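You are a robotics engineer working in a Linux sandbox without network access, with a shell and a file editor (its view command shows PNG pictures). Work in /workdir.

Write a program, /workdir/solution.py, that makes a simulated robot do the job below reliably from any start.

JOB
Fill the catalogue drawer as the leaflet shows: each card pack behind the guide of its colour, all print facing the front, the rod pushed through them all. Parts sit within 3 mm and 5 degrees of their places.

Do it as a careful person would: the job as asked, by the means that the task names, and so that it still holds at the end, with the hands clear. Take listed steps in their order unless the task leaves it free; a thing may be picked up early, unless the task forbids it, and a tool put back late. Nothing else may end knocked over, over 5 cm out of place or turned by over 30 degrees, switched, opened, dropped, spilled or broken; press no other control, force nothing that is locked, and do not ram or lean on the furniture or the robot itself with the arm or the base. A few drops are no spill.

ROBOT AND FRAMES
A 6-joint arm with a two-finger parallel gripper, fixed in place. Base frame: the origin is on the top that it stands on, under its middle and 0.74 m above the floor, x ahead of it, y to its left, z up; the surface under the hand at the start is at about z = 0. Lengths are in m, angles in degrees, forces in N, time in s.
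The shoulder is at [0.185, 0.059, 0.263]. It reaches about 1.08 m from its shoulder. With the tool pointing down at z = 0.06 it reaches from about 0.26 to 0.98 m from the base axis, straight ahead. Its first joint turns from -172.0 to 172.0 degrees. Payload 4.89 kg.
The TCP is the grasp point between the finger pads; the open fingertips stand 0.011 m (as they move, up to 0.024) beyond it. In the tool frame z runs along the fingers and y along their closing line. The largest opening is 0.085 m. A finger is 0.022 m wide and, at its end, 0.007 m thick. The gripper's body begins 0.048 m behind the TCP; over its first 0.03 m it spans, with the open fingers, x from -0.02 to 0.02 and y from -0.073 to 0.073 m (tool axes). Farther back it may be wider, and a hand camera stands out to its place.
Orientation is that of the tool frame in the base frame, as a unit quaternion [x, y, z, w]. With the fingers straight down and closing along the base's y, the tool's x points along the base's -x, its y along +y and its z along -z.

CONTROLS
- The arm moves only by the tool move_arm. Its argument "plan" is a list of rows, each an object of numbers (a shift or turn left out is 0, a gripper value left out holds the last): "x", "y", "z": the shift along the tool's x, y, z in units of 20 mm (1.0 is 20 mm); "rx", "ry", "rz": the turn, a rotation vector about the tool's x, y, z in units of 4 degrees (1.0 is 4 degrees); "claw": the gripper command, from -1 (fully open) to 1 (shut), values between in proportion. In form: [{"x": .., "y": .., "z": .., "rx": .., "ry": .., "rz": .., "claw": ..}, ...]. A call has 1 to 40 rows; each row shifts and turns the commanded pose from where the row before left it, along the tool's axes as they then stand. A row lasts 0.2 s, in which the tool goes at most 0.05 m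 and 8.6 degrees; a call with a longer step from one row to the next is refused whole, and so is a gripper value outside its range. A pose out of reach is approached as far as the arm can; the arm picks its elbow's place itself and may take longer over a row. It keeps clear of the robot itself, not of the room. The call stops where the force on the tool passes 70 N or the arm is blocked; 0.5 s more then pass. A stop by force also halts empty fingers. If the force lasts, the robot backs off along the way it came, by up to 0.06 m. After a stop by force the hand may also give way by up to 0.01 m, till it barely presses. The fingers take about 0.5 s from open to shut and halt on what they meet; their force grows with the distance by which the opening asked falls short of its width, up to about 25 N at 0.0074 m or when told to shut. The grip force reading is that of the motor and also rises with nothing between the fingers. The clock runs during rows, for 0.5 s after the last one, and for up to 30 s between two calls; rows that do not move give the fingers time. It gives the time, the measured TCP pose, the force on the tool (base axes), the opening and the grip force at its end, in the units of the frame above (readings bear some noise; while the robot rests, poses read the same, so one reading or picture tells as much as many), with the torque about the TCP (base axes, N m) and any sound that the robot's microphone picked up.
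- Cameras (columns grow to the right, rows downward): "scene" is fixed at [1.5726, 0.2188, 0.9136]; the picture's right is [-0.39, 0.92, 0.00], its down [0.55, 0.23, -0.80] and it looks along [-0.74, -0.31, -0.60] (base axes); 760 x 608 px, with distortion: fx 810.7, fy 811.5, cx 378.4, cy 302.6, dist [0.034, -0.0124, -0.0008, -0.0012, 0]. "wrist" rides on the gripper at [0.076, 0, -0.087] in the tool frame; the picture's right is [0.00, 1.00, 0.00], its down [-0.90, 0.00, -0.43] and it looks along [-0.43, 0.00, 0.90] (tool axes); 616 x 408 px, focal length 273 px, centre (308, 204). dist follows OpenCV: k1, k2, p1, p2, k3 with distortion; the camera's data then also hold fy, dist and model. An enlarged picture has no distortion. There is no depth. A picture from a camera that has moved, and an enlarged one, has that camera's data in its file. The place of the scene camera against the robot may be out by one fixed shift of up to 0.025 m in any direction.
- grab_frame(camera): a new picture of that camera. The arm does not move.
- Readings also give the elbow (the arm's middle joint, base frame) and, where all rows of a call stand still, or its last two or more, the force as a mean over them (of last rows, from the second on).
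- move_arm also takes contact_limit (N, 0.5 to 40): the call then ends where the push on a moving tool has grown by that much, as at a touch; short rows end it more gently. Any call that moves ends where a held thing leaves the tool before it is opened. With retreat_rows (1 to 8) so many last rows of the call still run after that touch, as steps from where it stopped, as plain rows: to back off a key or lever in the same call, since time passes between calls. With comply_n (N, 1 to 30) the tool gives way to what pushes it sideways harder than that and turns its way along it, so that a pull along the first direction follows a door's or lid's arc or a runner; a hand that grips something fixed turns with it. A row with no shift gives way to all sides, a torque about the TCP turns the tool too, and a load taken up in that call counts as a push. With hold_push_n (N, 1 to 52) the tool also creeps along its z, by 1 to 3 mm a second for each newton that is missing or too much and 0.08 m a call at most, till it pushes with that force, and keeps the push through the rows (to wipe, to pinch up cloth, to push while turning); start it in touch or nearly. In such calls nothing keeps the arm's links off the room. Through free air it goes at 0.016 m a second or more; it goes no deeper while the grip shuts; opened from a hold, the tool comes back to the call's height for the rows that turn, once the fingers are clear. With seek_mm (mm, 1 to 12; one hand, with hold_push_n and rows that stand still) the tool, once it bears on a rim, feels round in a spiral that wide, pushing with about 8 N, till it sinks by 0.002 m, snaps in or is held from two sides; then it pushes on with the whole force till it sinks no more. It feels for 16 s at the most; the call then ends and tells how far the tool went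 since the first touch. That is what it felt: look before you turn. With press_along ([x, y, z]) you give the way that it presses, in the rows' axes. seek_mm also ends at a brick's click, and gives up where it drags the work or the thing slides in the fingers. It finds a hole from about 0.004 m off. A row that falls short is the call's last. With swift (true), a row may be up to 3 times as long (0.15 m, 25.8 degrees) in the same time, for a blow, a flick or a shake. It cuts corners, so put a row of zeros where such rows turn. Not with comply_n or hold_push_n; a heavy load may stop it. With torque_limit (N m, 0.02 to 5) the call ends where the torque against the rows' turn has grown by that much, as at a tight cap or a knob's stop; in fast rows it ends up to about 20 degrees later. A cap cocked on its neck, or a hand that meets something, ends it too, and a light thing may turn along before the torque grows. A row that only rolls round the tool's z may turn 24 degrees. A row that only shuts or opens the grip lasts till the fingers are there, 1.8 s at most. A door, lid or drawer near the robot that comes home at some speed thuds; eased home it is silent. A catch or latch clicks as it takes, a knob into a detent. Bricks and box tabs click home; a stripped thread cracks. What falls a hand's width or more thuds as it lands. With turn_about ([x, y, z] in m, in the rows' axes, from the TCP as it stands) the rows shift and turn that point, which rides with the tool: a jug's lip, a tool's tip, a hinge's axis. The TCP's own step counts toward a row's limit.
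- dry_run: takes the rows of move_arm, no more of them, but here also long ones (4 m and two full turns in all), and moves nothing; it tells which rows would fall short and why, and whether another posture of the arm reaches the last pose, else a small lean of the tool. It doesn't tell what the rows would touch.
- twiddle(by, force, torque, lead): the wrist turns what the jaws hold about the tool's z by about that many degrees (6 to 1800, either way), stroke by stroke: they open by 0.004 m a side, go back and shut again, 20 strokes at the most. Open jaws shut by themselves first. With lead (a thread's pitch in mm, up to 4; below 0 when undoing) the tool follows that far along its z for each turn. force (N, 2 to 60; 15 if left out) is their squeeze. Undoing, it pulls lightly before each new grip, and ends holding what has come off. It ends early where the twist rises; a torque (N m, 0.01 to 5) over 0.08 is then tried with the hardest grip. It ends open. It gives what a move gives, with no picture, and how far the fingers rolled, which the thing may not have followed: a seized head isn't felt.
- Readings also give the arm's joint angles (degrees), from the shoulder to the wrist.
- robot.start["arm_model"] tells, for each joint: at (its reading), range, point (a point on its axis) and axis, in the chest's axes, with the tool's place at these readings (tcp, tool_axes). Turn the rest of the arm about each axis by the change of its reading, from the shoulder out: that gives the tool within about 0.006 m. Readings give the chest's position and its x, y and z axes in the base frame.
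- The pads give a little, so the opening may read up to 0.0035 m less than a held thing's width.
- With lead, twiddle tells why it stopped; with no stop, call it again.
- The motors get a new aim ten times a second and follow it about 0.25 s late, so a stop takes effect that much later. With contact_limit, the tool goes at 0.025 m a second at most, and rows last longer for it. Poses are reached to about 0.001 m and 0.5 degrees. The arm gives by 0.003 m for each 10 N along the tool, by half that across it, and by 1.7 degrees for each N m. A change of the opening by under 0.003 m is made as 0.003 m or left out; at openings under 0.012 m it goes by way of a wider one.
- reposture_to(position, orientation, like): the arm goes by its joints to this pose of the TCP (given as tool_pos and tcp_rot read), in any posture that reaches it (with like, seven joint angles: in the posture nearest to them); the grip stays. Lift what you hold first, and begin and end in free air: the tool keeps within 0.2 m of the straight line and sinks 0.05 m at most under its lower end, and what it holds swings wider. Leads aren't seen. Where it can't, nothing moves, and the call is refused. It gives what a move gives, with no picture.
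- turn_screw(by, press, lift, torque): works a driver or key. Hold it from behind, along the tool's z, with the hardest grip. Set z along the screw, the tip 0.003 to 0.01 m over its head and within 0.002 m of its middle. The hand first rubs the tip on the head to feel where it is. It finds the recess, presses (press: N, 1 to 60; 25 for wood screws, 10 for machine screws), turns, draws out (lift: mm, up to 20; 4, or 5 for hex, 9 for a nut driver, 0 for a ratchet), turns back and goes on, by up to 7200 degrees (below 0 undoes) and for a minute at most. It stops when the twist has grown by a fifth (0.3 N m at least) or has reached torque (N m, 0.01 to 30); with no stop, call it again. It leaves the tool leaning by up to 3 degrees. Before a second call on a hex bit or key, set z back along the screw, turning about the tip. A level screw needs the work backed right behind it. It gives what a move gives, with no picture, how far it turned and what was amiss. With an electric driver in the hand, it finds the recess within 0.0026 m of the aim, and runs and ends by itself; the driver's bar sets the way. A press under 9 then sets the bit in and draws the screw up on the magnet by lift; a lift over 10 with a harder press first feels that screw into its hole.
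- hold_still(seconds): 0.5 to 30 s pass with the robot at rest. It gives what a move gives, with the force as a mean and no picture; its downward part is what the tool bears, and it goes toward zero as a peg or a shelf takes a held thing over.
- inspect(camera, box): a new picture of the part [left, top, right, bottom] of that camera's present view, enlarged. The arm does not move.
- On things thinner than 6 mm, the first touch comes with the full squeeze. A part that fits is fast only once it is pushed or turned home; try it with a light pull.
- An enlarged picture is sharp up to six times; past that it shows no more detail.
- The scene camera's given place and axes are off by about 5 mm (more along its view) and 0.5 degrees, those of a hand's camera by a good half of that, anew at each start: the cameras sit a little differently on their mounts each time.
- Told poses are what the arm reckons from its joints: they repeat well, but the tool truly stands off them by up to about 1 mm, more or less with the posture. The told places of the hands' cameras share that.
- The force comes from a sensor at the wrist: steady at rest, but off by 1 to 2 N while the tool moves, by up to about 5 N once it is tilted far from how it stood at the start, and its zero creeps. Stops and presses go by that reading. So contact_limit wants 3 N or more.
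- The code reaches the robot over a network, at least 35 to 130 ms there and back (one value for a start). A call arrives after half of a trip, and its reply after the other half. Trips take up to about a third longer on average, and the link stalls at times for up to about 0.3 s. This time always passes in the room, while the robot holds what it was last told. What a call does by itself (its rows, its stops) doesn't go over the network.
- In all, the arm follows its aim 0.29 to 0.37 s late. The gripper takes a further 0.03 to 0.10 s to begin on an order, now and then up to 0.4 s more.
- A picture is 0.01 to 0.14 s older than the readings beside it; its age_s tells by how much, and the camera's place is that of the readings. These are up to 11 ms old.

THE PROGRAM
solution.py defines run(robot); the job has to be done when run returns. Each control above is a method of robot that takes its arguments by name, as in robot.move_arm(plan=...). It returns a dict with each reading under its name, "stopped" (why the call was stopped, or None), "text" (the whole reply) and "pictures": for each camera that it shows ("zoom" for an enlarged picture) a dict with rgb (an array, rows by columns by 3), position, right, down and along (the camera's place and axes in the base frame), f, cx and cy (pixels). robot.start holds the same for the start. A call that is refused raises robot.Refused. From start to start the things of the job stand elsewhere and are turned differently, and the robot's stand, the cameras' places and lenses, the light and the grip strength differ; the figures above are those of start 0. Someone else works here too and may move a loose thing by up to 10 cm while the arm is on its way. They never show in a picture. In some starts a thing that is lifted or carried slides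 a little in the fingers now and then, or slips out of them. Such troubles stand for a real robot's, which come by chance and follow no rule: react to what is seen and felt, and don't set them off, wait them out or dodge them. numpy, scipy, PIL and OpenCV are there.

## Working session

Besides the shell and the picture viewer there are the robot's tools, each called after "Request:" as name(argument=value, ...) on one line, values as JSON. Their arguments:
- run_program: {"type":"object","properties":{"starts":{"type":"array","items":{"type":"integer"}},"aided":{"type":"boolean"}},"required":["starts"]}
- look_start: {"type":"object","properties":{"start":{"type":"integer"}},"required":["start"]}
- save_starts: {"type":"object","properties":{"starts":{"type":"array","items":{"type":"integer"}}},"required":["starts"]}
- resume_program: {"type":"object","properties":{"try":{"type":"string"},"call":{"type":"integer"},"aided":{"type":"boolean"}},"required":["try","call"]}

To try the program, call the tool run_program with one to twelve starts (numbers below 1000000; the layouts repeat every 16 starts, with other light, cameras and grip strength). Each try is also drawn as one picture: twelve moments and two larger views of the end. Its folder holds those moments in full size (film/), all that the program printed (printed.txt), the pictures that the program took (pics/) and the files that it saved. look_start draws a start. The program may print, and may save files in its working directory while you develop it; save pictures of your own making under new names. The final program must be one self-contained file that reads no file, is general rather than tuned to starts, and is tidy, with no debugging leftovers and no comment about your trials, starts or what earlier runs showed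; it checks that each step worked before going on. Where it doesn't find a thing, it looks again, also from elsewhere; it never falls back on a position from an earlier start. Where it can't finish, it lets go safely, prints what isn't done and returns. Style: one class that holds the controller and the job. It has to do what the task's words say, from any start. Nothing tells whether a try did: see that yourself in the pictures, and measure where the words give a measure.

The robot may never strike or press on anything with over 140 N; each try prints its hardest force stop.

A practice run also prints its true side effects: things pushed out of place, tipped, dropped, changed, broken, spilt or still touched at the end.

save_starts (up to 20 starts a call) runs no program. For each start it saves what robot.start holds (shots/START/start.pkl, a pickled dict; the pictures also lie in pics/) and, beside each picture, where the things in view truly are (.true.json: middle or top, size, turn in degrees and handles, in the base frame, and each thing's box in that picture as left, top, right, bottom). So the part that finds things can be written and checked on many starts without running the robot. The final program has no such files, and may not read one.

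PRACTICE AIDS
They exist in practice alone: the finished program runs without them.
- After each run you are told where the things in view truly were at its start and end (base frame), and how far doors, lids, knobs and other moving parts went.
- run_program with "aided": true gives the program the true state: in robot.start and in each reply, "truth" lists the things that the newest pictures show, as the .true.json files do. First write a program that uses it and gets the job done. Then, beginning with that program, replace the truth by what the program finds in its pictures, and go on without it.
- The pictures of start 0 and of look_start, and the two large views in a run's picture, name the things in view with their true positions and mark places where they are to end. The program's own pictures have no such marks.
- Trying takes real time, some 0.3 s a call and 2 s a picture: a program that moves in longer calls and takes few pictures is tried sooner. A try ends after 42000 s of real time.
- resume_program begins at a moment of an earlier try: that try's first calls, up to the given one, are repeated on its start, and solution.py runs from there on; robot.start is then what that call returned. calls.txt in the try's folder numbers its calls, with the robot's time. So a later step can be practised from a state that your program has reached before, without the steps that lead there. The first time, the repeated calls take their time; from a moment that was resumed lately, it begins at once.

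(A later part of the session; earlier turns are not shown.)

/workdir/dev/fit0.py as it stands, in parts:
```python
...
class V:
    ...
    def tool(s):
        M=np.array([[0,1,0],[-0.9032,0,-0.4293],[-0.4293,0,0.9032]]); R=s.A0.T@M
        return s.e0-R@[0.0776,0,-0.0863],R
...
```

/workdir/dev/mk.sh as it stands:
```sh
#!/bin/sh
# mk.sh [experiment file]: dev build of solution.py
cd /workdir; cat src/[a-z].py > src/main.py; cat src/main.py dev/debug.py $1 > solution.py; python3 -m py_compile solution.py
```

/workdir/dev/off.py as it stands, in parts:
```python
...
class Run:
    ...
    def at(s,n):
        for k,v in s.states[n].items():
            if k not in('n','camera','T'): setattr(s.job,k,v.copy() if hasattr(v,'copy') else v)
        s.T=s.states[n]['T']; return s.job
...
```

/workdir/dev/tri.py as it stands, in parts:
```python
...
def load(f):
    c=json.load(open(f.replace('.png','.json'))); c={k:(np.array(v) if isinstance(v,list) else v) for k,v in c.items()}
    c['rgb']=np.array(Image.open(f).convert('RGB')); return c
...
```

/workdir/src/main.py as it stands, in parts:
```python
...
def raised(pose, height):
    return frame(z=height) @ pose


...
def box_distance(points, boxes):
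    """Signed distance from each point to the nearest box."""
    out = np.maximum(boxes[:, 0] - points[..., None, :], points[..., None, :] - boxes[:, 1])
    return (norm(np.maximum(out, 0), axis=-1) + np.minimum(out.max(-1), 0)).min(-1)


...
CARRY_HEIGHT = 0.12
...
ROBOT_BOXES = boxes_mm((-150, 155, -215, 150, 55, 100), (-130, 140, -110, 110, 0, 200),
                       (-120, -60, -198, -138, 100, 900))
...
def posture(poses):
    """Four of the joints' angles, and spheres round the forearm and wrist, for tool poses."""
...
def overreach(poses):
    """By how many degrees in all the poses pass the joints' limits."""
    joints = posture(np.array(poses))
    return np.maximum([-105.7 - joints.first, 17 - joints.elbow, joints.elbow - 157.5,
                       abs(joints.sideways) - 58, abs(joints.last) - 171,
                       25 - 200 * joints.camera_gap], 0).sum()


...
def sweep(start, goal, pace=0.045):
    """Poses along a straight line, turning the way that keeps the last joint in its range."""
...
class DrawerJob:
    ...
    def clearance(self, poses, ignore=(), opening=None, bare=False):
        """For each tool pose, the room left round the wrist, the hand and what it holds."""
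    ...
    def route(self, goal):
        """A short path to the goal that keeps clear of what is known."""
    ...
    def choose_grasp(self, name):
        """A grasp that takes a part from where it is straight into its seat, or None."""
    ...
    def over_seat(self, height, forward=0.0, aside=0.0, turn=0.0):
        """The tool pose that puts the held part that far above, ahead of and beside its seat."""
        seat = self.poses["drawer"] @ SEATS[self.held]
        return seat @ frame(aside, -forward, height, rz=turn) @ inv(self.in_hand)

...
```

View /workdir/runs/075_start231/film.png

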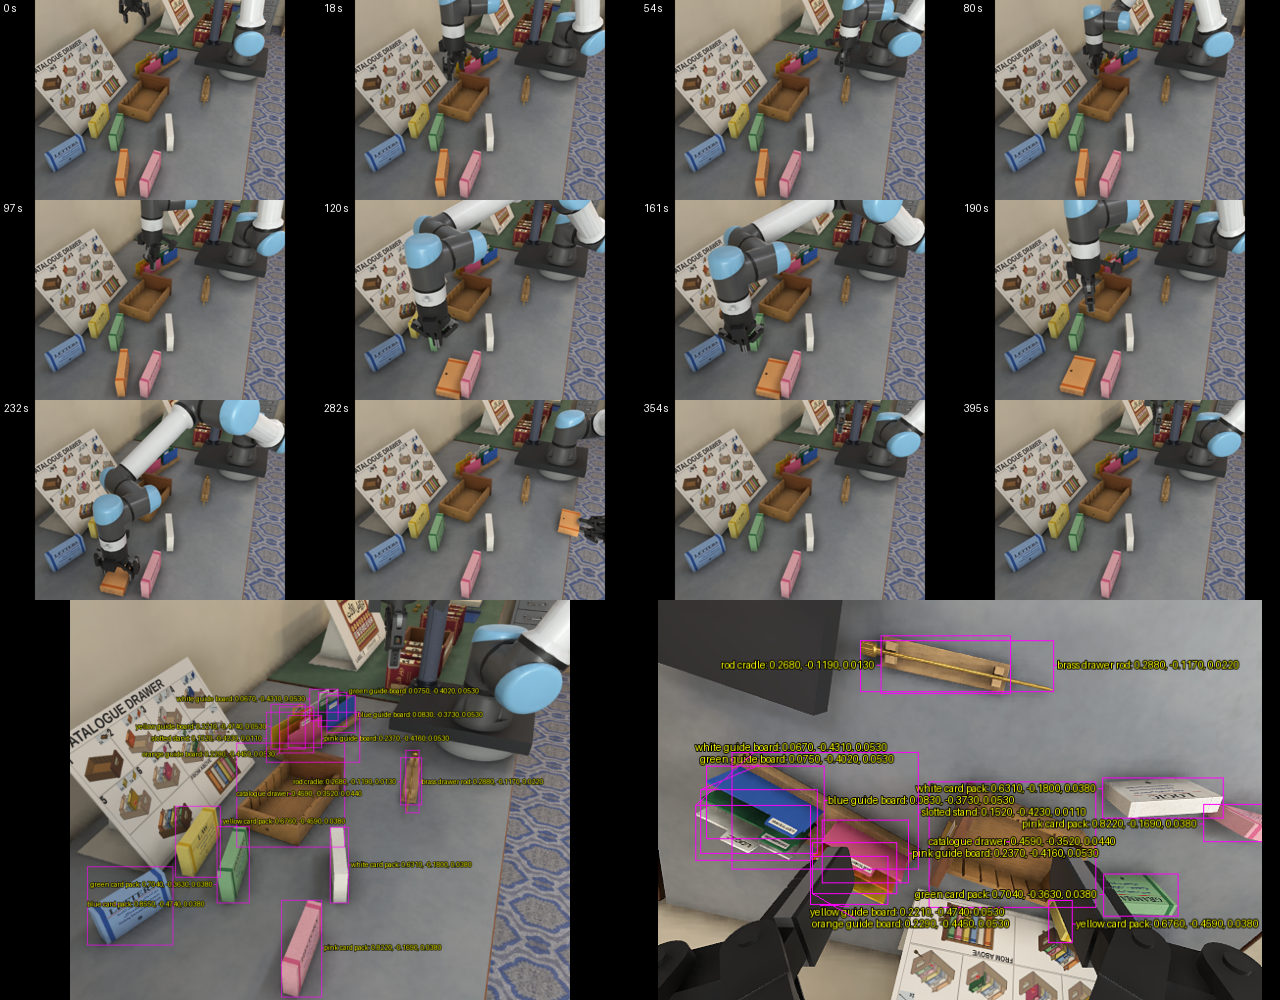

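```bash
cd /workdir && cat dev/off.py; sed -n 120,130p runs/075_start231/calls.txt | cut -c1-400; cat dev/res.py; ls dev; cat dev/x17.py dev/x20.py dev/x21.py
```

```text
import sys,os,glob,json,pickle,numpy as np,cv2,importlib.util
os.system('cd /workdir; cat src/[a-z].py > src/main.py')
sys.path[:0]=['/workdir/src','/workdir/dev']
from main import *
import main
from PIL import Image
from truth import layout
np.set_printoptions(suppress=True,linewidth=220,precision=2)
NAMES = {"catalogue drawer": "drawer", "brass drawer rod": "rod", "rod cradle": "cradle", "slotted stand": "stand", "leaflet": "leaflet"}
for _c in ORDER: NAMES[_c + " card pack"] = _c + " pack"; NAMES[_c + " guide board"] = _c + " guide"
def MM(v): return np.round(np.asarray(v) * [1e3, 1e3, 1e3, 1, 1, 1], 2)
def tpose(name,t):
    p=frame(*t['centre'],rz=t['yaw'])
    if name=='leaflet': p=p@frame(y=-0.021)
    if name=='leaflet' or name in('drawer','stand','cradle') or ('pack' in name and t['centre'][2]<0.04): p[2,3]=0; return p
    return p@frame(z=-SHAPES[name].bounds.mean(0)[2])
_LF=json.load(open('/workdir/dev/leaflets.json'))
def true_poses(s): return {NAMES[n]:tpose(NAMES[n],t) for n,t in {**({'leaflet':_LF[str(s%16)]} if str(s%16) in _LF else {}),**layout(s)}.items() if n in NAMES}
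def pic(f):
    c=json.load(open(f[:-4]+'.json')); c['rgb']=np.array(Image.open(f).convert('RGB')); return c
class Run:
    def __init__(s,d):
        s.d=d=glob.glob(f'/workdir/runs/{d}')[0]; s.start=int(d.split('start')[-1].split('_')[0])
        s.states={st['n']:st for st in pickle.load(open(d+'/states.pkl','rb'))}
        s.job=j=DrawerJob.__new__(DrawerJob); j.random=np.random.default_rng(0); j.pace=.045; j.stopped=None
        s.at(min(s.states))
        j.lenses={c:j.as_view(c,pic(sorted(glob.glob(f'{d}/pics/*_{c}.png'))[0])) for c in('wrist','scene')}
        s.true=true_poses(s.start)
    def at(s,n):
        for k,v in s.states[n].items():
            if k not in('n','camera','T'): setattr(s.job,k,v.copy() if hasattr(v,'copy') else v)
        s.T=s.states[n]['T']; return s.job
    def file(s,n):
        fs=sorted(glob.glob(f'{s.d}/pics/*.png'),key=lambda f:int(os.path.basename(f).split('_')[0]))
        return fs[len(fs)-len(s.states)+sorted(s.states).index(n)]
    def view(s,n):
        j=s.job; keep=j.tool,j.opening; st=s.states[n]; j.tool,j.opening=st['tool'],st['opening']
        p=pic(s.file(n)); v=j.as_view(st['camera'],p); v.raw=p['rgb']; v.n=n; j.tool,j.opening=keep
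        if st['camera']=='wrist': j.camera_in_tool=inv(st['tool'])@v.told
        return v
    def views(s,*ns): return [s.view(n) for n in ns]
def overlay(j,v,items=()):
    im=np.ascontiguousarray(v.raw.copy())
    for name,pose in items:
        a,b=j.visible_edges(v,name,pose)
        for p in project(v,apply(inv(j.eye(v))@pose,a)): cv2.circle(im,tuple(int(x) for x in np.round(p*16)),14,(0,255,255),-1,cv2.LINE_AA,4)
    return im
def show(ims,cols=2,out='/tmp/o.png',scale=1):
    h=max(i.shape[0] for i in ims);w=max(i.shape[1] for i in ims);rows=-(-len(ims)//cols)
    W=np.zeros((h*rows,w*cols,3),np.uint8)
    for k,i in enumerate(ims): W[k//cols*h:k//cols*h+i.shape[0],k%cols*w:k%cols*w+i.shape[1]]=i
    if scale!=1: W=cv2.resize(W,None,fx=scale,fy=scale,interpolation=cv2.INTER_AREA)
    Image.fromarray(W).save(out)
120 281.8 s move_arm
121 282.9 s move_arm
122 284.6 s move_arm
123 286.7 s move_arm
124 296.3 s move_arm
125 297.4 s move_arm
126 299.6 s move_arm
127 300.7 s move_arm
128 302.9 s move_arm
129 311.6 s move_arm
130 316.4 s move_arm
# res.py run call : append the state at that picture call to solution.py
import sys,pickle,base64
st=[s for s in pickle.load(open(f'/workdir/runs/{sys.argv[1]}/states.pkl','rb')) if s['n']==int(sys.argv[2])][0]
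open('/workdir/solution.py','a').write(f"\nRESUME={base64.b64encode(pickle.dumps(st))!r}\n")
b.sh
base0.py
chk.py
chk2.py
d2.py
debug.py
drops.py
ed.py
fall.py
fall.sh
fallen.pkl
fit0.py
gs.py
knobs.py
leaf.py
leaflets.json
lg.sh
mk.sh
mont.py
mover.py
off.py
offs.py
r1.py
r2.py
r3.py
r4.py
r5.py
r6.py
r7.py
res.py
rodfall.py
rodl.sh
rods.pkl
rodtilt.py
slides.py
solution_v70.py
t.py
t3.py
t4.py
t5.py
t6.py
tr.sh
tri.py
truth.py
turns.py
when.py
x1.py
x10.py
x11.py
x12.py
x13.py
x14.py
x15.py
x16.py
x17.py
x18.py
x19.py
x2.py
x20.py
x21.py
x3.py
x4.py
x5.py
x6.py
x7.py
x8.py
x9.py
def experiment(job):
    job.persist(job.thread_rod); job.persist(job.check_all); print(len(job.seated))
def experiment(job):
    job.drawer_turned = -5
    job.clear_way()
    for name in PARTS: job.persist(job.file_part, name)
    job.persist(job.thread_rod); job.persist(job.check_all); print(len(job.seated))
def experiment(job):
    for name in PARTS[10:]: job.persist(job.file_part, name)
    job.persist(job.thread_rod); job.persist(job.check_all); print(len(job.seated))
```

```bash
cd /workdir && sed -n 205,235p runs/075_start219/log.txt | cut -c1-250; python3 - <<'E'
import pickle
s=pickle.load(open('shots/0/start.pkl','rb'))
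print(s.keys()); print(s['arm_model'])
E
```

```text
  #97 t=210 move 1  p=[488.6  46.6 146.2] w=33.3 F=[-0.2, 0.0, 0.3] M=[0.02, -0.04, 0.01]   
  #98 t=217 move 28  p=[398.6 187.8  13.5] w=33.3 F=[0.1, 1.3, -1.5] M=[-0.14, 0.03, -0.05]   
measure0 orange pack pics [99] match 1.00 moved [ 0.15  0.32 -0.09  0.01  0.03  0.34] ERR [-0.7 -0.2  0.8] yaw -0.0 tilt 90 cpu 0.0
measure orange pack pics [99] match 1.00 moved [ 0.15  0.33 -0.09  0.01  0.03  0.34] ERR [-0.7 -0.2  0.8] yaw -0.0 tilt 90 cpu 0.1
CLOSE orange pack [ 0.  0. 63.] along [ 0. -0. -1.] dir 1.0
  #100 t=220 move 8 {'contact_limit': 4} p=[395.2 148.2  13.4] w=33.3 F=[0.1, 1.1, -1.4] M=[-0.13, 0.04, -0.07]   
  #101 t=221 move 1  p=[395.2 148.2  13.3] w=24.0 F=[0.2, 1.5, -1.8] M=[-0.23, -0.06, -0.06]   
  #102 t=223 move 5  p=[395.3 147.9  37.7] w=24.0 F=[0.4, 0.9, -3.8] M=[-0.15, 0.03, -0.13]   
  #103 t=225 move 7  p=[395.1 148.3 139.8] w=24.0 F=[0.2, 1.2, -3.5] M=[-0.11, 0.03, -0.09]   
  #104 t=235 move 40  p=[274.9 149.3 295.7] w=24.0 F=[-0.9, 1.0, -2.6] M=[-0.06, -0.06, 0.0]   out of reach, approached as far as the arm can: row 17 (row 17: the arm would meet the robot's body; short by 0.018 m and 3.0 degrees)
! file_part: RuntimeError('the arm fell short of its goal')
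  #105 t=237 move 2  p=[274.9 149.4 295.4] w=24.0 F=[-1.2, 1.0, -2.5] M=[-0.04, -0.06, 0.03]   
> file_part ['orange pack'] (after call 105)
  #106 t=239 move 24  p=[275.4 147.7 295.7] w=24.0 F=[-1.4, 1.1, -2.5] M=[-0.05, -0.08, 0.03]   out of reach, approached as far as the arm can: row 1 (row 1: the arm would meet the robot's body; short by 0.011 m and 2.0 degrees)
! file_part: RuntimeError('the arm fell short of its goal')
  #107 t=240 move 2  p=[275.4 147.8 295.2] w=24.0 F=[-1.2, 1.0, -2.4] M=[-0.03, -0.06, 0.03]   
  #108 t=245 move 18  p=[395.3 148.1  62.9] w=24.0 F=[0.1, 0.7, -3.1] M=[-0.07, 0.03, -0.06]   
  #109 t=250 move 21 {'contact_limit': 4} p=[395.5 149.2  12.3] w=24.0 F=[0.2, 1.5, -2.3] M=[-0.13, 0.02, -0.07] stopped in row 21: the force on the tool changed by as much as was asked; the commanded pose now lies on the row's line, as far along as 
    feel False vs seat [-414.62 -152.72    6.17   70.86  -67.36  -67.06]
> release [0.009] (after call 109)
  #110 t=252 move 1  p=[395.5 149.3  12.3] w=33.3 F=[0.9, 1.0, -1.1] M=[-0.08, 0.01, -0.17]   
  #111 t=253 move 5  p=[396.1 173.9  12.6] w=33.3 F=[0.2, 1.0, -2.1] M=[-0.23, 0.01, -0.08]   
  #112 t=256 move 11  p=[396.9 174.4 199.6] w=33.3 F=[0.4, 1.3, -2.2] M=[-0.23, 0.03, -0.13]   
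> file_part ['orange pack'] (after call 112)
> locate_fallen ['orange pack'] (after call 112)
  #113 t=258 move 1  p=[396.9 174.4 199.5] w=85.3 F=[0.4, 1.1, -1.9] M=[-0.19, 0.03, -0.12]   
  #114 t=263 move 23  p=[495.4  70.8 254.1] w=85.3 F=[-0.1, 0.1, 0.1] M=[0.0, -0.01, 0.01]   
  #116 t=266 move 9  p=[303.   79.8 254. ] w=85.3 F=[0.1, 0.3, -0.1] M=[-0.03, 0.02, 0.01]   
  #118 t=270 move 15  p=[445.9 -37.  254.7] w=85.3 F=[-0.2, 0.2, 0.1] M=[-0.02, -0.03, 0.01]   
search_fallen orange pack n 5 ERR [ 0.3 -3.8  9.4] yaw 179.8 tilt 90 cpu 0.6
  #121 t=274 move 13  p=[449.6 189.2 154.8] w=85.3 F=[-0.2, 0.1, 0.1] M=[-0.01, -0.03, 0.01]   
dict_keys(['stopped', 'text', 'clock', 'tool_pos', 'tcp_rot', 'wrist_force', 'moment', 'gripper_width', 'grip_force', 'joint angles', 'elbow', 'chest position', 'chest axes', 'pictures', 'arm_model'])
{'at': [-64.61, 5.66, 0.0, 101.82, 107.55, 90.03, -64.71], 'range': [[-170.0, 170.0], [-95.0, 112.0], [0.0, 0.0], [2.0, 164.0], [-66.0, 273.0], [-170.0, 170.0], [-175.0, 175.0]], 'point': [[0.06, 0.0, 0.0], [0.1847, 0.0592, 0.0], [0.1847, 0.0592, 0.0], [0.0843, -0.0349, 0.423], [0.2446, -0.3727, 0.3052], [0.3594, -0.3182, 0.3052], [0.4023, -0.4087, 0.2053]], 'axis': [[0.0, 0.0, 1.0], [0.9034, 0.4288, 0.0], [0.0, 0.0, 0.0], [0.9034, 0.4288, 0.0], [-0.9034, -0.4288, 0.0], [-0.4288, 0.9034, -0.0012], [0.0, -0.0013, -1.0]], 'slides': [False, False, False, False, False, False, False], 'tcp': [0.4023, -0.4089, 0.0633], 'tool_axes': [[-1.0, -0.0017, 0.0], [-0.0017, 1.0, -0.0013], [0.0, -0.0013, -1.0]]}
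```

```bash
cd /workdir && cat > dev/t7.py <<'E'
from off import *
R=Run('075_start231'); j=R.at(119)
name='orange pack'
g=j.choose_grasp(name)
j.held=name; j.grasp=g; j.in_hand=inv(g); j.opening=.024
j.aim=j.tool=raised(j.poses[name]@g,.1265)
goal=j.over_seat(CARRY_HEIGHT)
print(j.aim, goal)
def rep(path):
    J=posture(path)
    for i,p in enumerate(path): print(i+1,p[:3,3]*1e3,p[:3,2],p[:3,0],'first %.0f elbow %.0f side %.0f last %.0f cam %.3f'%(J.first[i],J.elbow[i],J.sideways[i],J.last[i],J.camera_gap[i]), overreach([p]).round(1), j.clearance(p[None]).round(3))
rep(sweep(j.aim,goal))
print(); rep(j.route(goal))
E
cd dev && python3 t7.py
```

```text
[[-1.    0.    0.    0.43]
 [-0.   -0.   -1.    0.15]
 [-0.   -1.    0.    0.14]
 [ 0.    0.    0.    1.  ]] [[-0.07 -1.    0.    0.55]
 [-1.    0.07 -0.   -0.36]
 [ 0.   -0.   -1.    0.21]
 [ 0.    0.    0.    1.  ]]
1 [435.06 132.71 141.55] [ 0.06 -1.   -0.05] [-1.   -0.06 -0.03] first 31 elbow 106 side -62 last 87 cam 0.385 4.0 [0.11]
2 [438.98 116.35 143.95] [ 0.12 -0.99 -0.09] [-0.99 -0.11 -0.05] first 30 elbow 112 side -66 last 81 cam 0.371 8.1 [0.11]
3 [442.89 100.   146.36] [ 0.17 -0.98 -0.14] [-0.98 -0.16 -0.07] first 28 elbow 118 side -70 last 71 cam 0.358 11.9 [0.1]
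4 [446.8   83.64 148.76] [ 0.23 -0.96 -0.19] [-0.97 -0.21 -0.09] first 27 elbow 126 side -73 last 57 cam 0.346 14.9 [0.1]
5 [450.71  67.29 151.16] [ 0.28 -0.93 -0.23] [-0.96 -0.26 -0.11] first 24 elbow 133 side -74 last 36 cam 0.334 16.4 [0.1]
6 [454.63  50.93 153.56] [ 0.33 -0.9  -0.28] [-0.94 -0.31 -0.13] first 22 elbow 138 side -73 last 13 cam 0.324 15.5 [0.11]
7 [458.54  34.58 155.96] [ 0.38 -0.86 -0.33] [-0.92 -0.35 -0.15] first 19 elbow 141 side -70 last -7 cam 0.315 12.1 [0.1]
8 [462.45  18.22 158.36] [ 0.43 -0.82 -0.37] [-0.9  -0.4  -0.16] first 15 elbow 143 side -65 last -21 cam 0.309 6.8 [0.1]
9 [466.37   1.87 160.76] [ 0.47 -0.78 -0.42] [-0.88 -0.44 -0.17] first 11 elbow 144 side -58 last -31 cam 0.304 0.2 [0.09]
10 [470.28 -14.49 163.16] [ 0.5  -0.73 -0.46] [-0.86 -0.48 -0.18] first 6 elbow 147 side -51 last -38 cam 0.302 0.0 [0.09]
11 [474.19 -30.84 165.57] [ 0.53 -0.68 -0.51] [-0.84 -0.51 -0.19] first -0 elbow 149 side -42 last -44 cam 0.303 0.0 [0.09]
12 [478.1  -47.19 167.97] [ 0.56 -0.62 -0.55] [-0.81 -0.55 -0.2 ] first -6 elbow 151 side -34 last -50 cam 0.307 0.0 [0.07]
13 [482.02 -63.55 170.37] [ 0.58 -0.56 -0.59] [-0.78 -0.59 -0.21] first -13 elbow 153 side -25 last -55 cam 0.313 0.0 [0.06]
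14 [485.93 -79.9  172.77] [ 0.59 -0.5  -0.63] [-0.76 -0.62 -0.21] first -19 elbow 154 side -16 last -60 cam 0.321 0.0 [0.06]
15 [489.84 -96.26 175.17] [ 0.59 -0.44 -0.67] [-0.73 -0.65 -0.21] first -25 elbow 154 side -8 last -66 cam 0.331 0.0 [0.06]
16 [ 493.76 -112.61  177.57] [ 0.59 -0.38 -0.71] [-0.7  -0.68 -0.21] first -31 elbow 154 side -1 last -71 cam 0.343 0.0 [0.06]
17 [ 497.67 -128.97  179.97] [ 0.58 -0.33 -0.74] [-0.67 -0.71 -0.21] first -36 elbow 152 side 4 last -77 cam 0.357 0.0 [0.06]
18 [ 501.58 -145.32  182.37] [ 0.57 -0.27 -0.78] [-0.64 -0.74 -0.21] first -40 elbow 150 side 9 last -82 cam 0.372 0.0 [0.05]
19 [ 505.49 -161.68  184.78] [ 0.55 -0.22 -0.81] [-0.6  -0.77 -0.2 ] first -43 elbow 148 side 12 last -88 cam 0.390 0.0 [0.05]
20 [ 509.41 -178.03  187.18] [ 0.52 -0.17 -0.84] [-0.57 -0.8  -0.19] first -45 elbow 144 side 15 last -93 cam 0.409 0.0 [0.04]
21 [ 513.32 -194.39  189.58] [ 0.49 -0.12 -0.87] [-0.53 -0.83 -0.18] first -47 elbow 141 side 16 last -98 cam 0.429 0.0 [0.04]
22 [ 517.23 -210.74  191.98] [ 0.45 -0.08 -0.89] [-0.49 -0.85 -0.17] first -48 elbow 137 side 16 last -103 cam 0.450 0.0 [0.04]
23 [ 521.15 -227.1   194.38] [ 0.41 -0.04 -0.91] [-0.45 -0.88 -0.16] first -49 elbow 133 side 16 last -107 cam 0.473 0.0 [0.04]
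24 [ 525.06 -243.45  196.78] [ 0.36 -0.02 -0.93] [-0.41 -0.9  -0.14] first -50 elbow 128 side 15 last -112 cam 0.495 0.0 [0.04]
25 [ 528.97 -259.8   199.18] [ 0.31  0.01 -0.95] [-0.37 -0.92 -0.13] first -50 elbow 124 side 14 last -116 cam 0.518 0.0 [0.05]
26 [ 532.89 -276.16  201.58] [ 0.26  0.02 -0.97] [-0.32 -0.94 -0.11] first -50 elbow 120 side 12 last -119 cam 0.541 0.0 [0.05]
27 [ 536.8  -292.51  203.99] [ 0.21  0.03 -0.98] [-0.28 -0.96 -0.09] first -50 elbow 115 side 10 last -123 cam 0.564 0.0 [0.05]
28 [ 540.71 -308.87  206.39] [ 0.15  0.03 -0.99] [-0.23 -0.97 -0.07] first -50 elbow 111 side 8 last -126 cam 0.587 0.0 [0.06]
29 [ 544.62 -325.22  208.79] [ 0.1   0.03 -0.99] [-0.18 -0.98 -0.05] first -49 elbow 107 side 6 last -129 cam 0.609 0.0 [0.07]
30 [ 548.54 -341.58  211.19] [ 0.05  0.02 -1.  ] [-0.12 -0.99 -0.02] first -49 elbow 103 side 3 last -132 cam 0.630 0.0 [0.07]
31 [ 552.45 -357.93  213.59] [ 0. -0. -1.] [-0.07 -1.    0.  ] first -49 elbow 99 side 0 last -135 cam 0.651 0.0 [0.07]

1 [414.77 165.51 153.77] [ 0.04 -1.   -0.03] [-1.   -0.04 -0.02] first 35 elbow 103 side -57 last 89 cam 0.388 0.0 [0.14]
2 [398.4  181.97 168.39] [ 0.08 -0.99 -0.06] [-1.   -0.08 -0.04] first 38 elbow 104 side -56 last 87 cam 0.379 0.0 [0.15]
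3 [382.03 198.42 183.01] [ 0.12 -0.99 -0.1 ] [-0.99 -0.12 -0.06] first 42 elbow 106 side -55 last 85 cam 0.371 0.0 [0.16]
4 [365.65 214.87 197.63] [ 0.16 -0.98 -0.13] [-0.98 -0.16 -0.07] first 45 elbow 107 side -54 last 84 cam 0.366 0.0 [0.17]
5 [349.28 231.32 212.25] [ 0.2  -0.96 -0.16] [-0.98 -0.19 -0.09] first 48 elbow 107 side -53 last 82 cam 0.362 0.0 [0.17]
6 [332.9  247.78 226.87] [ 0.24 -0.95 -0.2 ] [-0.97 -0.23 -0.1 ] first 51 elbow 107 side -52 last 81 cam 0.361 0.0 [0.16]
7 [316.53 264.23 241.49] [ 0.28 -0.93 -0.23] [-0.96 -0.26 -0.11] first 54 elbow 107 side -51 last 80 cam 0.362 0.0 [0.15]
8 [318.37 263.93 238.85] [ 0.32 -0.91 -0.27] [-0.95 -0.3  -0.13] first 55 elbow 109 side -52 last 77 cam 0.357 0.0 [0.16]
9 [320.22 263.63 236.2 ] [ 0.36 -0.88 -0.3 ] [-0.93 -0.33 -0.15] first 55 elbow 112 side -53 last 74 cam 0.353 0.0 [0.16]
10 [322.07 263.33 233.56] [ 0.4  -0.85 -0.33] [-0.92 -0.36 -0.16] first 55 elbow 115 side -55 last 70 cam 0.348 0.0 [0.17]
11 [323.91 263.04 230.92] [ 0.43 -0.82 -0.37] [-0.9  -0.4  -0.18] first 55 elbow 117 side -56 last 66 cam 0.343 0.0 [0.17]
12 [325.76 262.74 228.28] [ 0.47 -0.79 -0.4 ] [-0.88 -0.43 -0.19] first 55 elbow 120 side -56 last 61 cam 0.338 0.0 [0.17]
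13 [327.6  262.44 225.64] [ 0.5  -0.75 -0.44] [-0.87 -0.46 -0.2 ] first 55 elbow 123 side -57 last 55 cam 0.333 0.0 [0.17]
14 [329.45 262.14 223.  ] [ 0.52 -0.71 -0.47] [-0.85 -0.48 -0.21] first 55 elbow 126 side -57 last 49 cam 0.328 0.0 [0.17]
15 [331.3  261.85 220.35] [ 0.54 -0.67 -0.5 ] [-0.83 -0.51 -0.21] first 54 elbow 128 side -56 last 43 cam 0.323 0.0 [0.17]
16 [333.14 261.55 217.71] [ 0.56 -0.63 -0.54] [-0.81 -0.54 -0.22] first 54 elbow 131 side -56 last 37 cam 0.318 0.0 [0.17]
17 [334.99 261.25 215.07] [ 0.58 -0.59 -0.57] [-0.79 -0.57 -0.22] first 53 elbow 133 side -54 last 31 cam 0.314 0.0 [0.17]
18 [336.84 260.95 212.43] [ 0.59 -0.54 -0.6 ] [-0.77 -0.59 -0.22] first 52 elbow 135 side -53 last 25 cam 0.309 0.0 [0.16]
19 [338.68 260.66 209.79] [ 0.59 -0.5  -0.63] [-0.75 -0.62 -0.22] first 51 elbow 137 side -51 last 19 cam 0.305 0.0 [0.16]
20 [340.53 260.36 207.15] [ 0.6  -0.46 -0.66] [-0.73 -0.64 -0.22] first 50 elbow 139 side -49 last 13 cam 0.301 0.0 [0.15]
21 [342.37 260.06 204.51] [ 0.59 -0.41 -0.69] [-0.71 -0.67 -0.21] first 49 elbow 140 side -46 last 8 cam 0.298 0.0 [0.15]
22 [363.29 235.23 206.78] [ 0.58 -0.35 -0.73] [-0.68 -0.71 -0.2 ] first 41 elbow 144 side -40 last -6 cam 0.287 0.0 [0.14]
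23 [384.22 210.4  209.05] [ 0.56 -0.29 -0.77] [-0.64 -0.74 -0.19] first 33 elbow 146 side -33 last -19 cam 0.282 0.0 [0.13]
24 [405.14 185.58 211.32] [ 0.54 -0.23 -0.81] [-0.6  -0.78 -0.18] first 24 elbow 148 side -26 last -31 cam 0.285 0.0 [0.13]
25 [426.06 160.75 213.59] [ 0.51 -0.18 -0.84] [-0.56 -0.81 -0.17] first 15 elbow 148 side -18 last -42 cam 0.294 0.0 [0.13]
26 [446.98 135.92 215.86] [ 0.47 -0.13 -0.88] [-0.52 -0.84 -0.16] first 7 elbow 147 side -10 last -52 cam 0.309 0.0 [0.13]
27 [467.9  111.09 218.13] [ 0.42 -0.08 -0.9 ] [-0.47 -0.87 -0.14] first -1 elbow 144 side -4 last -61 cam 0.331 0.0 [0.13]
28 [488.82  86.26 220.4 ] [ 0.37 -0.04 -0.93] [-0.43 -0.89 -0.13] first -6 elbow 141 side 0 last -70 cam 0.357 0.0 [0.13]
29 [509.74  61.43 222.67] [ 0.32 -0.   -0.95] [-0.38 -0.92 -0.12] first -11 elbow 137 side 3 last -77 cam 0.386 0.0 [0.13]
30 [530.66  36.6  224.94] [ 0.26  0.02 -0.97] [-0.32 -0.94 -0.11] first -15 elbow 132 side 5 last -84 cam 0.419 0.0 [0.13]
31 [532.47   3.73 223.99] [ 0.24  0.03 -0.97] [-0.3  -0.95 -0.1 ] first -19 elbow 131 side 6 last -90 cam 0.429 0.0 [0.13]
32 [534.29 -29.15 223.05] [ 0.22  0.03 -0.98] [-0.28 -0.95 -0.09] first -23 elbow 129 side 6 last -96 cam 0.441 0.0 [0.12]
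33 [536.11 -62.03 222.1 ] [ 0.19  0.03 -0.98] [-0.26 -0.96 -0.08] first -27 elbow 127 side 7 last -101 cam 0.455 0.0 [0.1]
34 [537.92 -94.91 221.16] [ 0.17  0.03 -0.98] [-0.24 -0.97 -0.07] first -31 elbow 125 side 7 last -106 cam 0.471 0.0 [0.08]
35 [ 539.74 -127.79  220.21] [ 0.15  0.03 -0.99] [-0.22 -0.97 -0.06] first -34 elbow 123 side 6 last -110 cam 0.490 0.0 [0.06]
36 [ 541.55 -160.66  219.27] [ 0.13  0.03 -0.99] [-0.2  -0.98 -0.05] first -37 elbow 120 side 6 last -114 cam 0.509 0.0 [0.06]
37 [ 543.37 -193.54  218.32] [ 0.11  0.03 -0.99] [-0.18 -0.98 -0.05] first -39 elbow 117 side 5 last -118 cam 0.530 0.0 [0.06]
38 [ 545.19 -226.42  217.37] [ 0.09  0.02 -1.  ] [-0.16 -0.99 -0.04] first -41 elbow 114 side 4 last -122 cam 0.553 0.0 [0.06]
39 [ 547.   -259.3   216.43] [ 0.06  0.02 -1.  ] [-0.14 -0.99 -0.03] first -44 elbow 111 side 3 last -126 cam 0.576 0.0 [0.06]
40 [ 548.82 -292.18  215.48] [ 0.04  0.01 -1.  ] [-0.11 -0.99 -0.02] first -45 elbow 107 side 2 last -129 cam 0.600 0.0 [0.06]
41 [ 550.63 -325.05  214.54] [ 0.02  0.01 -1.  ] [-0.09 -1.   -0.01] first -47 elbow 103 side 1 last -132 cam 0.625 0.0 [0.07]
42 [ 552.45 -357.93  213.59] [ 0. -0. -1.] [-0.07 -1.    0.  ] first -49 elbow 99 side 0 last -135 cam 0.651 0.0 [0.07]
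```

```bash
cd /workdir && cat > dev/x22.py <<'E'
def experiment(job):
    r = job.robot.hold_still(seconds=0.5)
    J = posture(job.tool[None])
    print(r['tool_pos'], r['tcp_rot'], r['joint angles'], r['elbow'], J.first, J.elbow, J.sideways, J.last, (J.spheres*1e3).round()[0, :2].tolist())
    print(job.robot.dry_run(plan=[{'z': -1.0}, {'z': -1.0}])['text'])
    print(job.robot.dry_run(plan=[{'z': 1.0}, {'z': 1.0}]))
E
sh dev/mk.sh dev/x22.py
```

```text
(no output)
```

Request:
resume_program(try="075_start231", call=124, aided=true)

```text
start 231: the program ran to its end; ended at 298 s after 5 calls; force stops 0; side effects: cd pack5 is still touched; picture: runs/076_start231/film.png
truly, at the start (base frame, m): catalogue drawer middle [0.461, -0.358, 0.044], turned 179.0 degrees; green card pack middle [0.704, -0.363, 0.038], turned -164.0 degrees; green guide board middle [0.075, -0.402, 0.053], turned 164.0 degrees; pink card pack middle [0.823, -0.171, 0.038], turned -177.0 degrees; pink guide board middle [0.237, -0.416, 0.053], turned 164.0 degrees; yellow card pack middle [0.676, -0.459, 0.038], turned -172.0 degrees; yellow guide board middle [0.221, -0.474, 0.053], turned 164.0 degrees; blue card pack middle [0.855, -0.474, 0.038], turned 159.0 degrees; blue guide board middle [0.083, -0.373, 0.053], turned 164.0 degrees; white card pack middle [0.631, -0.18, 0.038], turned -156.0 degrees; white guide board middle [0.067, -0.431, 0.053], turned 164.0 degrees; orange card pack middle [0.851, -0.256, 0.038], turned -158.0 degrees; orange guide board middle [0.229, -0.445, 0.053], turned 164.0 degrees; brass drawer rod middle [0.288, -0.117, 0.022], turned -172.0 degrees; slotted stand middle [0.152, -0.423, 0.011], turned 164.0 degrees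; leaflet middle [0.555, -0.606, 0.133], turned -178.0 degrees
truly, at the end (base frame, m): catalogue drawer middle [0.459, -0.352, 0.044], turned 176.0 degrees; green card pack middle [0.704, -0.363, 0.038], turned -164.0 degrees; green guide board middle [0.075, -0.402, 0.053], turned 164.0 degrees; pink card pack middle [0.822, -0.169, 0.038], turned -175.0 degrees; pink guide board middle [0.237, -0.416, 0.053], turned 164.0 degrees; yellow card pack middle [0.676, -0.459, 0.038], turned -172.0 degrees; yellow guide board middle [0.221, -0.474, 0.053], turned 164.0 degrees; blue card pack middle [0.855, -0.474, 0.038], turned 159.0 degrees; blue guide board middle [0.083, -0.373, 0.053], turned 164.0 degrees; white card pack middle [0.631, -0.18, 0.038], turned -156.0 degrees; white guide board middle [0.067, -0.431, 0.053], turned 164.0 degrees; orange card pack middle [0.322, 0.108, 0.271], turned -149.0 degrees; orange guide board middle [0.229, -0.445, 0.053], turned 164.0 degrees; brass drawer rod middle [0.288, -0.117, 0.022], turned -172.0 degrees; rod cradle middle [0.268, -0.119, 0.013], turned -172.0 degrees
by 0.02 m and 0.0 degrees; no clear posture reaches the last pose from here; it does with the tool turned by [-12.0, -8.0, -3.0] degrees about the base axes)
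{'stopped': None, 'text': 'every row is in reach', 'every row is in reach': '', 'truth': [{'name': 'catalogue drawer', 'centre': [0.459, -0.352, 0.044], 'size': [0.236, 0.154, 0.088], 'yaw': 176.0, 'tilt': 0, 'foot_top_z': [0.0, 0.088]}, {'name': 'green card pack', 'centre': [0.704, -0.363, 0.038], 'size': [0.125, 0.024, 0.075], 'yaw': -164.0, 'tilt': 0, 'foot_top_z': [0.0, 0.075]}, {'name': 'green guide board', 'centre': [0.075, -0.402, 0.053], 'size': [0.134, 0.003, 0.096], 'yaw': 164.0, 'tilt': 0, 'foot_top_z': [0.005, 0.101]}, {'name': 'pink card pack', 'centre': [0.822, -0.169, 0.038], 'size': [0.125, 0.024, 0.075], 'yaw': -175.0, 'tilt': 0, 'foot_top_z': [0.0, 0.075]}, {'name': 'pink guide board', 'centre': [0.237, -0.416, 0.053], 'size': [0.134, 0.003, 0.096], 'yaw': 164.0, 'tilt': 0, 'foot_top_z': [0.005, 0.101]}, {'name': 'yellow card pack', 'centre': [0.676, -0.459, 0.038], 'size': [0.125, 0.024, 0.075], 'yaw': -172.0, 'tilt': 0, 'foot_top_z': [0.0, 0.075]}, {'name': 'yellow guide board', 'centre': [0.221, -0.474, 0.053], 'size': [0.134, 0.003, 0.096], 'yaw': 164.0, 'tilt': 0, 'foot_top_z': [0.005, 0.101]}, {'name': 'blue card pack', 'centre': [0.855, -0.474, 0.038], 'size': [0.125, 0.024, 0.075], 'yaw': 159.0, 'tilt': 0, 'foot_top_z': [0.0, 0.075]}, {'name': 'blue guide board', 'centre': [0.083, -0.373, 0.053], 'size': [0.134, 0.003, 0.096], 'yaw': 164.0, 'tilt': 0, 'foot_top_z': [0.005, 0.101]}, {'name': 'white card pack', 'centre': [0.631, -0.18, 0.038], 'size': [0.125, 0.024, 0.075], 'yaw': -156.0, 'tilt': 0, 'foot_top_z': [0.0, 0.075]}, {'name': 'white guide board', 'centre': [0.067, -0.431, 0.053], 'size': [0.134, 0.003, 0.096], 'yaw': 164.0, 'tilt': 0, 'foot_top_z': [0.005, 0.101]}, {'name': 'orange card pack', 'centre': [0.322, 0.108, 0.271], 'size': [0.125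, 0.024, 0.075], 'yaw': -149.0, 'tilt': 58, 'foot_top_z': [0.23, 0.313]}, {'name': 'orange guide board', 'centre': [0.229, -0.445, 0.053], 'size': [0.134, 0.003, 0.096], 'yaw': 164.0, 'tilt': 0, 'foot_top_z': [0.005, 0.101]}, {'name': 'brass drawer rod', 'centre': [0.288, -0.117, 0.022], 'size': [0.252, 0.016, 0.016], 'yaw': -172.0, 'tilt': 15, 'foot_top_z': [0.013, 0.032]}, {'name': 'rod cradle', 'centre': [0.268, -0.119, 0.013], 'size': [0.17, 0.036, 0.026], 'yaw': -172.0, 'tilt': 0, 'foot_top_z': [0.0, 0.026]}], 'pictures': {}}
```

```bash
cd /workdir && cut -c1-500 runs/076_start231/printed.txt | head -4; python3 - <<'E'
import sys; sys.path.insert(0,'dev')
from off import *
l=open('runs/076_start231/printed.txt').readline()
import re
L=[eval(x) for x in re.findall(r'\[[^\[\]]*,[^\[\]]*\]',l)]
print(L)
print(box_distance(np.array(L[3]),ROBOT_BOXES))
E
```

```text
[0.2966, 0.1448, 0.3001] [-0.195, 0.85, -0.438, 0.22] [46.4, -17.6, 0.0, 142.3, 113.9, 148.0, 26.5] [-0.0331, -0.088, 0.6682] [46.51] [142.14] [-57.91] [26.89] [[69.0, 10.0, 542.0], [132.0, 76.0, 494.0]]
would fall short: row 1, 2 (row 1: the arm would meet the robot's body; short by 0.02 m and 0.0 degrees; no clear posture reaches the last pose from here; it does with the tool turned by [-12.0, -8.0, -3.0] degrees about the base axes)
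{'stopped': None, 'text': 'every row is in reach', 'every row is in reach': '', 'truth': [{'name': 'catalogue drawer', 'centre': [0.459, -0.352, 0.044], 'size': [0.236, 0.154, 0.088], 'yaw': 176.0, 'tilt': 0, 'foot_top_z': [0.0, 0.088]}, {'name': 'green card pack', 'centre': [0.704, -0.363, 0.038], 'size': [0.125, 0.024, 0.075], 'yaw': -164.0, 'tilt': 0, 'foot_top_z': [0.0, 0.075]}, {'name': 'green guide board', 'centre': [0.075, -0.402, 0.053], 'size': [0.134, 0.003, 0.096], 'yaw': 164.0, 'tilt
[[0.2966, 0.1448, 0.3001], [-0.195, 0.85, -0.438, 0.22], [46.4, -17.6, 0.0, 142.3, 113.9, 148.0, 26.5], [-0.0331, -0.088, 0.6682], [69.0, 10.0, 542.0], [132.0, 76.0, 494.0]]
0.05677684387142351
```

```bash
cd /workdir && n=$(grep -n "^> thread_rod" runs/075_start234/log.txt | head -1 | cut -d: -f1); tail -n +$n runs/075_start234/log.txt | cut -c1-220 | head -90
```

```text
> thread_rod [] (after call 343)
> start_rod [] (after call 343)
> take_rod [] (after call 343)
> locate_rod [] (after call 343)
  #344 t=602 move 5  p=[ 289.2 -146.9  149.1] w=7.2 F=[0.9, 0.0, -0.4] M=[-0.03, 0.16, 0.0]   
  #346 t=607 move 22  p=[ 293.1 -101.6  148.4] w=7.2 F=[-0.2, -0.4, -0.6] M=[0.03, 0.0, 0.02]   
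measure0 cradle pics [345, 347] match 0.82 moved [-0.12  0.13  0.04  0.02 -0.03 -0.06] ERR [0.  0.5 0. ] yaw 179.4 tilt 0 cpu 0.0
measure cradle pics [345, 347] match 0.83 moved [-0.13  0.13  0.04  0.02 -0.03 -0.06] ERR [0.  0.5 0. ] yaw 179.4 tilt 0 cpu 0.2
measure0 rod pics [345, 347] match 0.34 moved [-0.38  0.25 -0.97  0.    0.15 -0.06] ERR [-38.2  14.2  -0.5] yaw 179.3 tilt 15 cpu 0.0
measure rod pics [345, 347] match 0.34 moved [-4.02 -0.62  0.82 -0.    0.02 -0.09] ERR [-41.9  14.5   1.3] yaw 179.3 tilt 15 cpu 0.1
measure rod pics [345, 347] match 0.85 moved [-0.16  0.68  0.68  0.    0.03  0.02] ERR [-0.1  0.4  1.2] yaw -0.6 tilt 15 cpu 0.1
< locate_rod True
> clear_way [] (after call 347)
> locate_drawer [] (after call 347)
  #348 t=610 move 8  p=[ 489.8 -333.6  218.5] w=7.2 F=[-0.2, 0.0, -0.3] M=[-0.01, 0.0, 0.0]   
  #350 t=615 move 20  p=[ 444.2 -407.2  217.9] w=7.2 F=[-0.1, -0.1, -0.3] M=[-0.01, 0.0, -0.01]   
measure0 drawer pics [349, 351] match 0.90 moved [-0.38  0.23  0.14 -0.07  0.07 -0.03] ERR [ 0.7 -0.7  0.1] yaw -0.0 tilt 0 cpu 0.0
measure drawer pics [349, 351] match 0.90 moved [-0.42  0.25  0.22 -0.08  0.06 -0.03] ERR [ 0.8 -0.8  0.2] yaw -0.0 tilt 0 cpu 0.3
measure drawer pics [349, 351] match 0.90 moved [16.09  0.24  0.21 -0.08  0.07 -0.03] ERR [ 0.8 -0.8  0.2] yaw -0.0 tilt 0 cpu 0.3
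measure drawer pics [349, 351] match 0.48 moved [-4.09  0.33  0.64 -0.05 -0.01 -0.04] ERR [ 35.  -14.    0.6] yaw -0.0 tilt 0 cpu 0.3
measure drawer pics [349, 351] match 0.90 moved [-16.9    0.24   0.19  -0.08   0.06  -0.03] ERR [ 0.8 -0.8  0.2] yaw -0.0 tilt 0 cpu 0.3
> pick ['rod'] (after call 351)
  #352 t=620 move 1  p=[ 444.3 -407.2  217.9] w=14.4 F=[0.4, -0.1, -0.6] M=[0.0, 0.06, -0.01]   
  #353 t=628 move 34  p=[ 300.5 -127.7   81.6] w=14.4 F=[0.5, 0.1, -0.2] M=[-0.04, 0.11, 0.01]   
measure0 rod pics [354] match 0.79 moved [-0.7   0.1  -0.13 -0.   -0.03 -0.02] ERR [0.6 0.1 1.1] yaw -0.6 tilt 15 cpu 0.0
measure rod pics [354] match 0.79 moved [-0.7   0.1  -0.13 -0.   -0.03 -0.01] ERR [0.6 0.1 1. ] yaw -0.6 tilt 15 cpu 0.1
CLOSE rod [ 2.  0. -6.] along [ 0.09  0.   -1.  ] dir -1.0
  #355 t=631 move 8 {'contact_limit': 4} p=[ 301.  -128.2   41.5] w=14.4 F=[0.1, 0.2, -0.5] M=[-0.04, 0.04, 0.0]   
  #356 t=632 move 1  p=[ 300.9 -128.    41.6] w=4.3 F=[-0.2, -0.2, -0.3] M=[0.02, -0.02, 0.01]   
  #357 t=634 move 5  p=[ 301.1 -128.1   66.1] w=4.3 F=[0.1, 0.0, -1.5] M=[-0.02, 0.02, -0.02]   
  #358 t=635 move 2  p=[ 300.8 -128.1   73.1] w=4.3 F=[0.5, 0.0, -1.5] M=[-0.02, 0.06, -0.01]   
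> show_rod [] (after call 358)
  #359 t=639 move 12  p=[ 448.7 -365.7  158.8] w=4.3 F=[0.0, -0.3, -0.9] M=[0.07, -0.02, 0.01]   
measure0 drawer pics [360, 362] match 0.78 moved [ 0.21  0.2   0.02 -0.01 -0.01  0.11] ERR [ 0.5 -0.8  0. ] yaw 0.1 tilt 0 cpu 0.0
measure drawer pics [360, 362] match 0.78 moved [ 0.22  0.33  0.12 -0.02  0.02  0.07] ERR [ 0.5 -0.9  0.1] yaw 0.0 tilt 0 cpu 0.3
measure0 rod pics [360, 361] match 0.87 moved [ 0.24 -0.08 -0.42 -0.   -0.14 -0.09] ERR [0.4 1.  0.6] yaw -0.4 tilt 15 cpu 0.0
measure rod pics [360, 361] match 0.92 moved [ 1.63 -0.09 -0.46 -0.   -0.12 -0.07] ERR [-0.5 -0.1  0.6] yaw -0.3 tilt 15 cpu 0.1
HOLD rod tool in part [  1.71   0.1  -18.24   0.01  -4.87  -0.09] vs seat [-10.41   1.13 123.24   0.24  -0.17  72.59]
  #363 t=643 move 10  p=[ 213.6 -280.3  146.9] w=4.3 F=[0.8, 0.1, -1.0] M=[-0.04, 0.1, 0.02]   
  #364 t=649 move 26 {'contact_limit': 4} p=[ 214.4 -276.4   36.5] w=4.3 F=[0.2, -0.2, -0.4] M=[0.0, -0.01, 0.04]   
measure0 drawer pics [365] match 0.28 moved [-0.11 -0.17 -0.    0.    0.01  0.15] ERR [ 0.7 -0.7 -0. ] yaw 0.2 tilt 0 cpu 0.0
measure drawer pics [365] match 0.29 moved [ 0.34  0.66 -0.    0.    0.   -0.38] ERR [-0.  -1.3 -0. ] yaw -0.3 tilt 0 cpu 0.2
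measure drawer pics [365] match 0.30 moved [ 0.32  0.69 -0.    0.02  0.   -0.38] ERR [ 0.  -1.3 -0. ] yaw -0.3 tilt 0 cpu 0.2
  #366 t=656 move 26  p=[ 213.5 -280.7  147. ] w=4.3 F=[0.6, 0.2, -1.6] M=[-0.06, 0.08, -0.01]   
! start_rod: RuntimeError("the drawer isn't where it was")
! thread_rod: RuntimeError("the drawer isn't where it was")
  #367 t=657 move 6  p=[ 213.2 -280.6  230.5] w=4.3 F=[0.3, -0.2, -1.6] M=[0.01, 0.06, 0.02]   
> thread_rod [] (after call 367)
> locate_drawer [] (after call 367)
> survey [] (after call 367)
  #368 t=659 move 4  p=[ 213.  -281.2  330.4] w=4.3 F=[0.4, -0.2, -1.7] M=[-0.01, 0.08, -0.02]   
  #369 t=666 move 29  p=[ 289.8 -466.1  329.6] w=4.3 F=[0.4, 0.3, -1.0] M=[-0.07, 0.12, 0.02]   
  #371 t=670 move 15  p=[ 765.2 -465.9  330.4] w=4.3 F=[0.1, 0.9, -1.0] M=[-0.21, 0.05, 0.0]   
  #373 t=675 move 22  p=[ 770.1 -223.6  330.6] w=4.3 F=[-0.2, -0.2, -0.6] M=[0.03, -0.02, 0.02]   
  #375 t=678 move 13  p=[ 352.7 -235.8  330.4] w=4.3 F=[0.6, 0.2, -1.2] M=[-0.03, 0.13, 0.02]   
search drawer score 0.80 at [ 441.86 -356.68    0.  ] ERR [-5.1  8.3 -0. ] yaw -175.5 tilt 0 cpu 0.3
  #378 t=681 move 6  p=[ 447.7 -317.3  217.5] w=4.3 F=[-0.3, 0.4, -1.0] M=[-0.05, 0.01, 0.02]   
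  #380 t=687 move 24  p=[ 421.5 -391.9  217.3] w=4.3 F=[0.2, 0.7, -0.7] M=[-0.17, 0.05, 0.01]   
measure0 drawer pics [379, 381] match 0.19 moved [ 0.16  0.03  0.18 -0.   -0.01  0.2 ] ERR [-13.   10.6   0.2] yaw 4.7 tilt 0 cpu 0.0
measure drawer pics [379, 381] match 0.89 moved [-16.01   7.16   0.43  -0.02   0.03  -4.54] ERR [ 0.5 -0.8  0.4] yaw -0.0 tilt 0 cpu 0.3
measure drawer pics [379, 381] match 0.89 moved [ 0.48  7.15  0.45 -0.03  0.03 -4.54] ERR [ 0.5 -0.8  0.5] yaw -0.0 tilt 0 cpu 0.3
measure drawer pics [379, 381] match 0.89 moved [16.97  7.16  0.46 -0.02  0.03 -4.54] ERR [ 0.5 -0.8  0.5] yaw -0.0 tilt 0 cpu 0.3
measure drawer pics [379, 381] match 0.89 moved [-32.5    7.15   0.42  -0.01   0.02  -4.54] ERR [ 0.5 -0.8  0.4] yaw -0.0 tilt 0 cpu 0.3
> start_rod [] (after call 381)
> show_rod [] (after call 381)
  #382 t=690 move 5  p=[ 446.6 -367.1  158.6] w=4.3 F=[-0.6, 0.7, -0.5] M=[-0.17, -0.03, 0.01]   
measure0 drawer pics [383, 385] match 0.77 moved [ 0.07 -0.2   0.05  0.02 -0.01 -0.02] ERR [ 0.5 -0.6  0.1] yaw -0.0 tilt 0 cpu 0.0
measure drawer pics [383, 385] match 0.77 moved [ 0.08 -0.22  0.03  0.03 -0.01 -0.03] ERR [ 0.5 -0.6  0. ] yaw -0.0 tilt 0 cpu 0.3
measure0 rod pics [383, 384] match 0.86 moved [-0.48 -0.03 -0.2   0.    0.19 -0.11] ERR [ 0.5 -0.2  0.2] yaw -0.5 tilt 15 cpu 0.0
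measure rod pics [383, 384] match 0.87 moved [-0.49 -0.03 -0.24  0.    0.21 -0.11] ERR [ 0.5 -0.2  0.1] yaw -0.5 tilt 15 cpu 0.1
HOLD rod tool in part [  1.29   0.13 -18.44   0.    -5.06  -0.2 ] vs seat [ -10.19    0.63  122.8     0.05    0.15 -107.42]
  #386 t=698 move 33  p=[ 213.  -279.7  147.8] w=4.3 F=[0.5, -0.1, -0.6] M=[-0.01, 0.04, 0.03]   
  #387 t=704 move 26 {'contact_limit': 4} p=[ 213.9 -276.    36.6] w=4.3 F=[0.5, -0.6, -0.5] M=[0.06, 0.05, 0.01]   
measure0 drawer pics [388] match 0.29 moved [-0.19  0.   -0.    0.    0.01  0.24] ERR [ 0.7 -0.7 -0. ] yaw 0.2 tilt 0 cpu 0.0
measure drawer pics [388] match 0.30 moved [ 0.23  0.86 -0.    0.01  0.   -0.27] ERR [-0.  -1.3 -0. ] yaw -0.3 tilt 0 cpu 0.1
measure drawer pics [388] match 0.31 moved [ 0.18  0.89 -0.    0.02  0.   -0.27] ERR [ 0.  -1.3 -0. ] yaw -0.3 tilt 0 cpu 0.2
  #389 t=711 move 26  p=[ 212.6 -279.8  146.8] w=4.3 F=[0.1, 0.5, -1.3] M=[-0.11, 0.02, 0.0]   
! start_rod: RuntimeError("the drawer isn't where it was")
! thread_rod: RuntimeError("the drawer isn't where it was")
  #390 t=713 move 6  p=[ 212.3 -279.9  230.4] w=4.3 F=[0.8, 0.1, -1.8] M=[-0.03, 0.11, -0.01]   
  #391 t=717 move 11  p=[ 302.  -128.3   91.8] w=4.3 F=[0.5, -0.6, -1.5] M=[0.05, 0.09, 0.02]   
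  #392 t=722 move 21 {'contact_limit': 4} p=[ 302.4 -128.5   41.1] w=4.3 F=[0.3, -0.1, -0.5] M=[-0.01, 0.02, 0.0] stopped in row 21: the force on the tool changed by as much as was asked; the commanded pose now lies on t
> let_go [] (after call 392)
  #393 t=723 move 3  p=[ 302.6 -128.5   91.7] w=4.3 F=[0.0, -0.2, -2.5] M=[0.0, 0.0, -0.01]   
  #394 t=728 move 21 {'contact_limit': 4} p=[ 302.8 -128.5   40.7] w=4.3 F=[0.7, 0.2, 0.6] M=[-0.02, 0.17, 0.01] stopped in row 21: the force on the tool changed by as much as was asked; the commanded pose now lies on th
! let_go: KeyError('drawer')
Traceback (most recent call last):
  File "solution.py", line 1710, in run
    self.persist(self.thread_rod)
    ~~~~~~~~~~~~^^^^^^^^^^^^^^^^^
```

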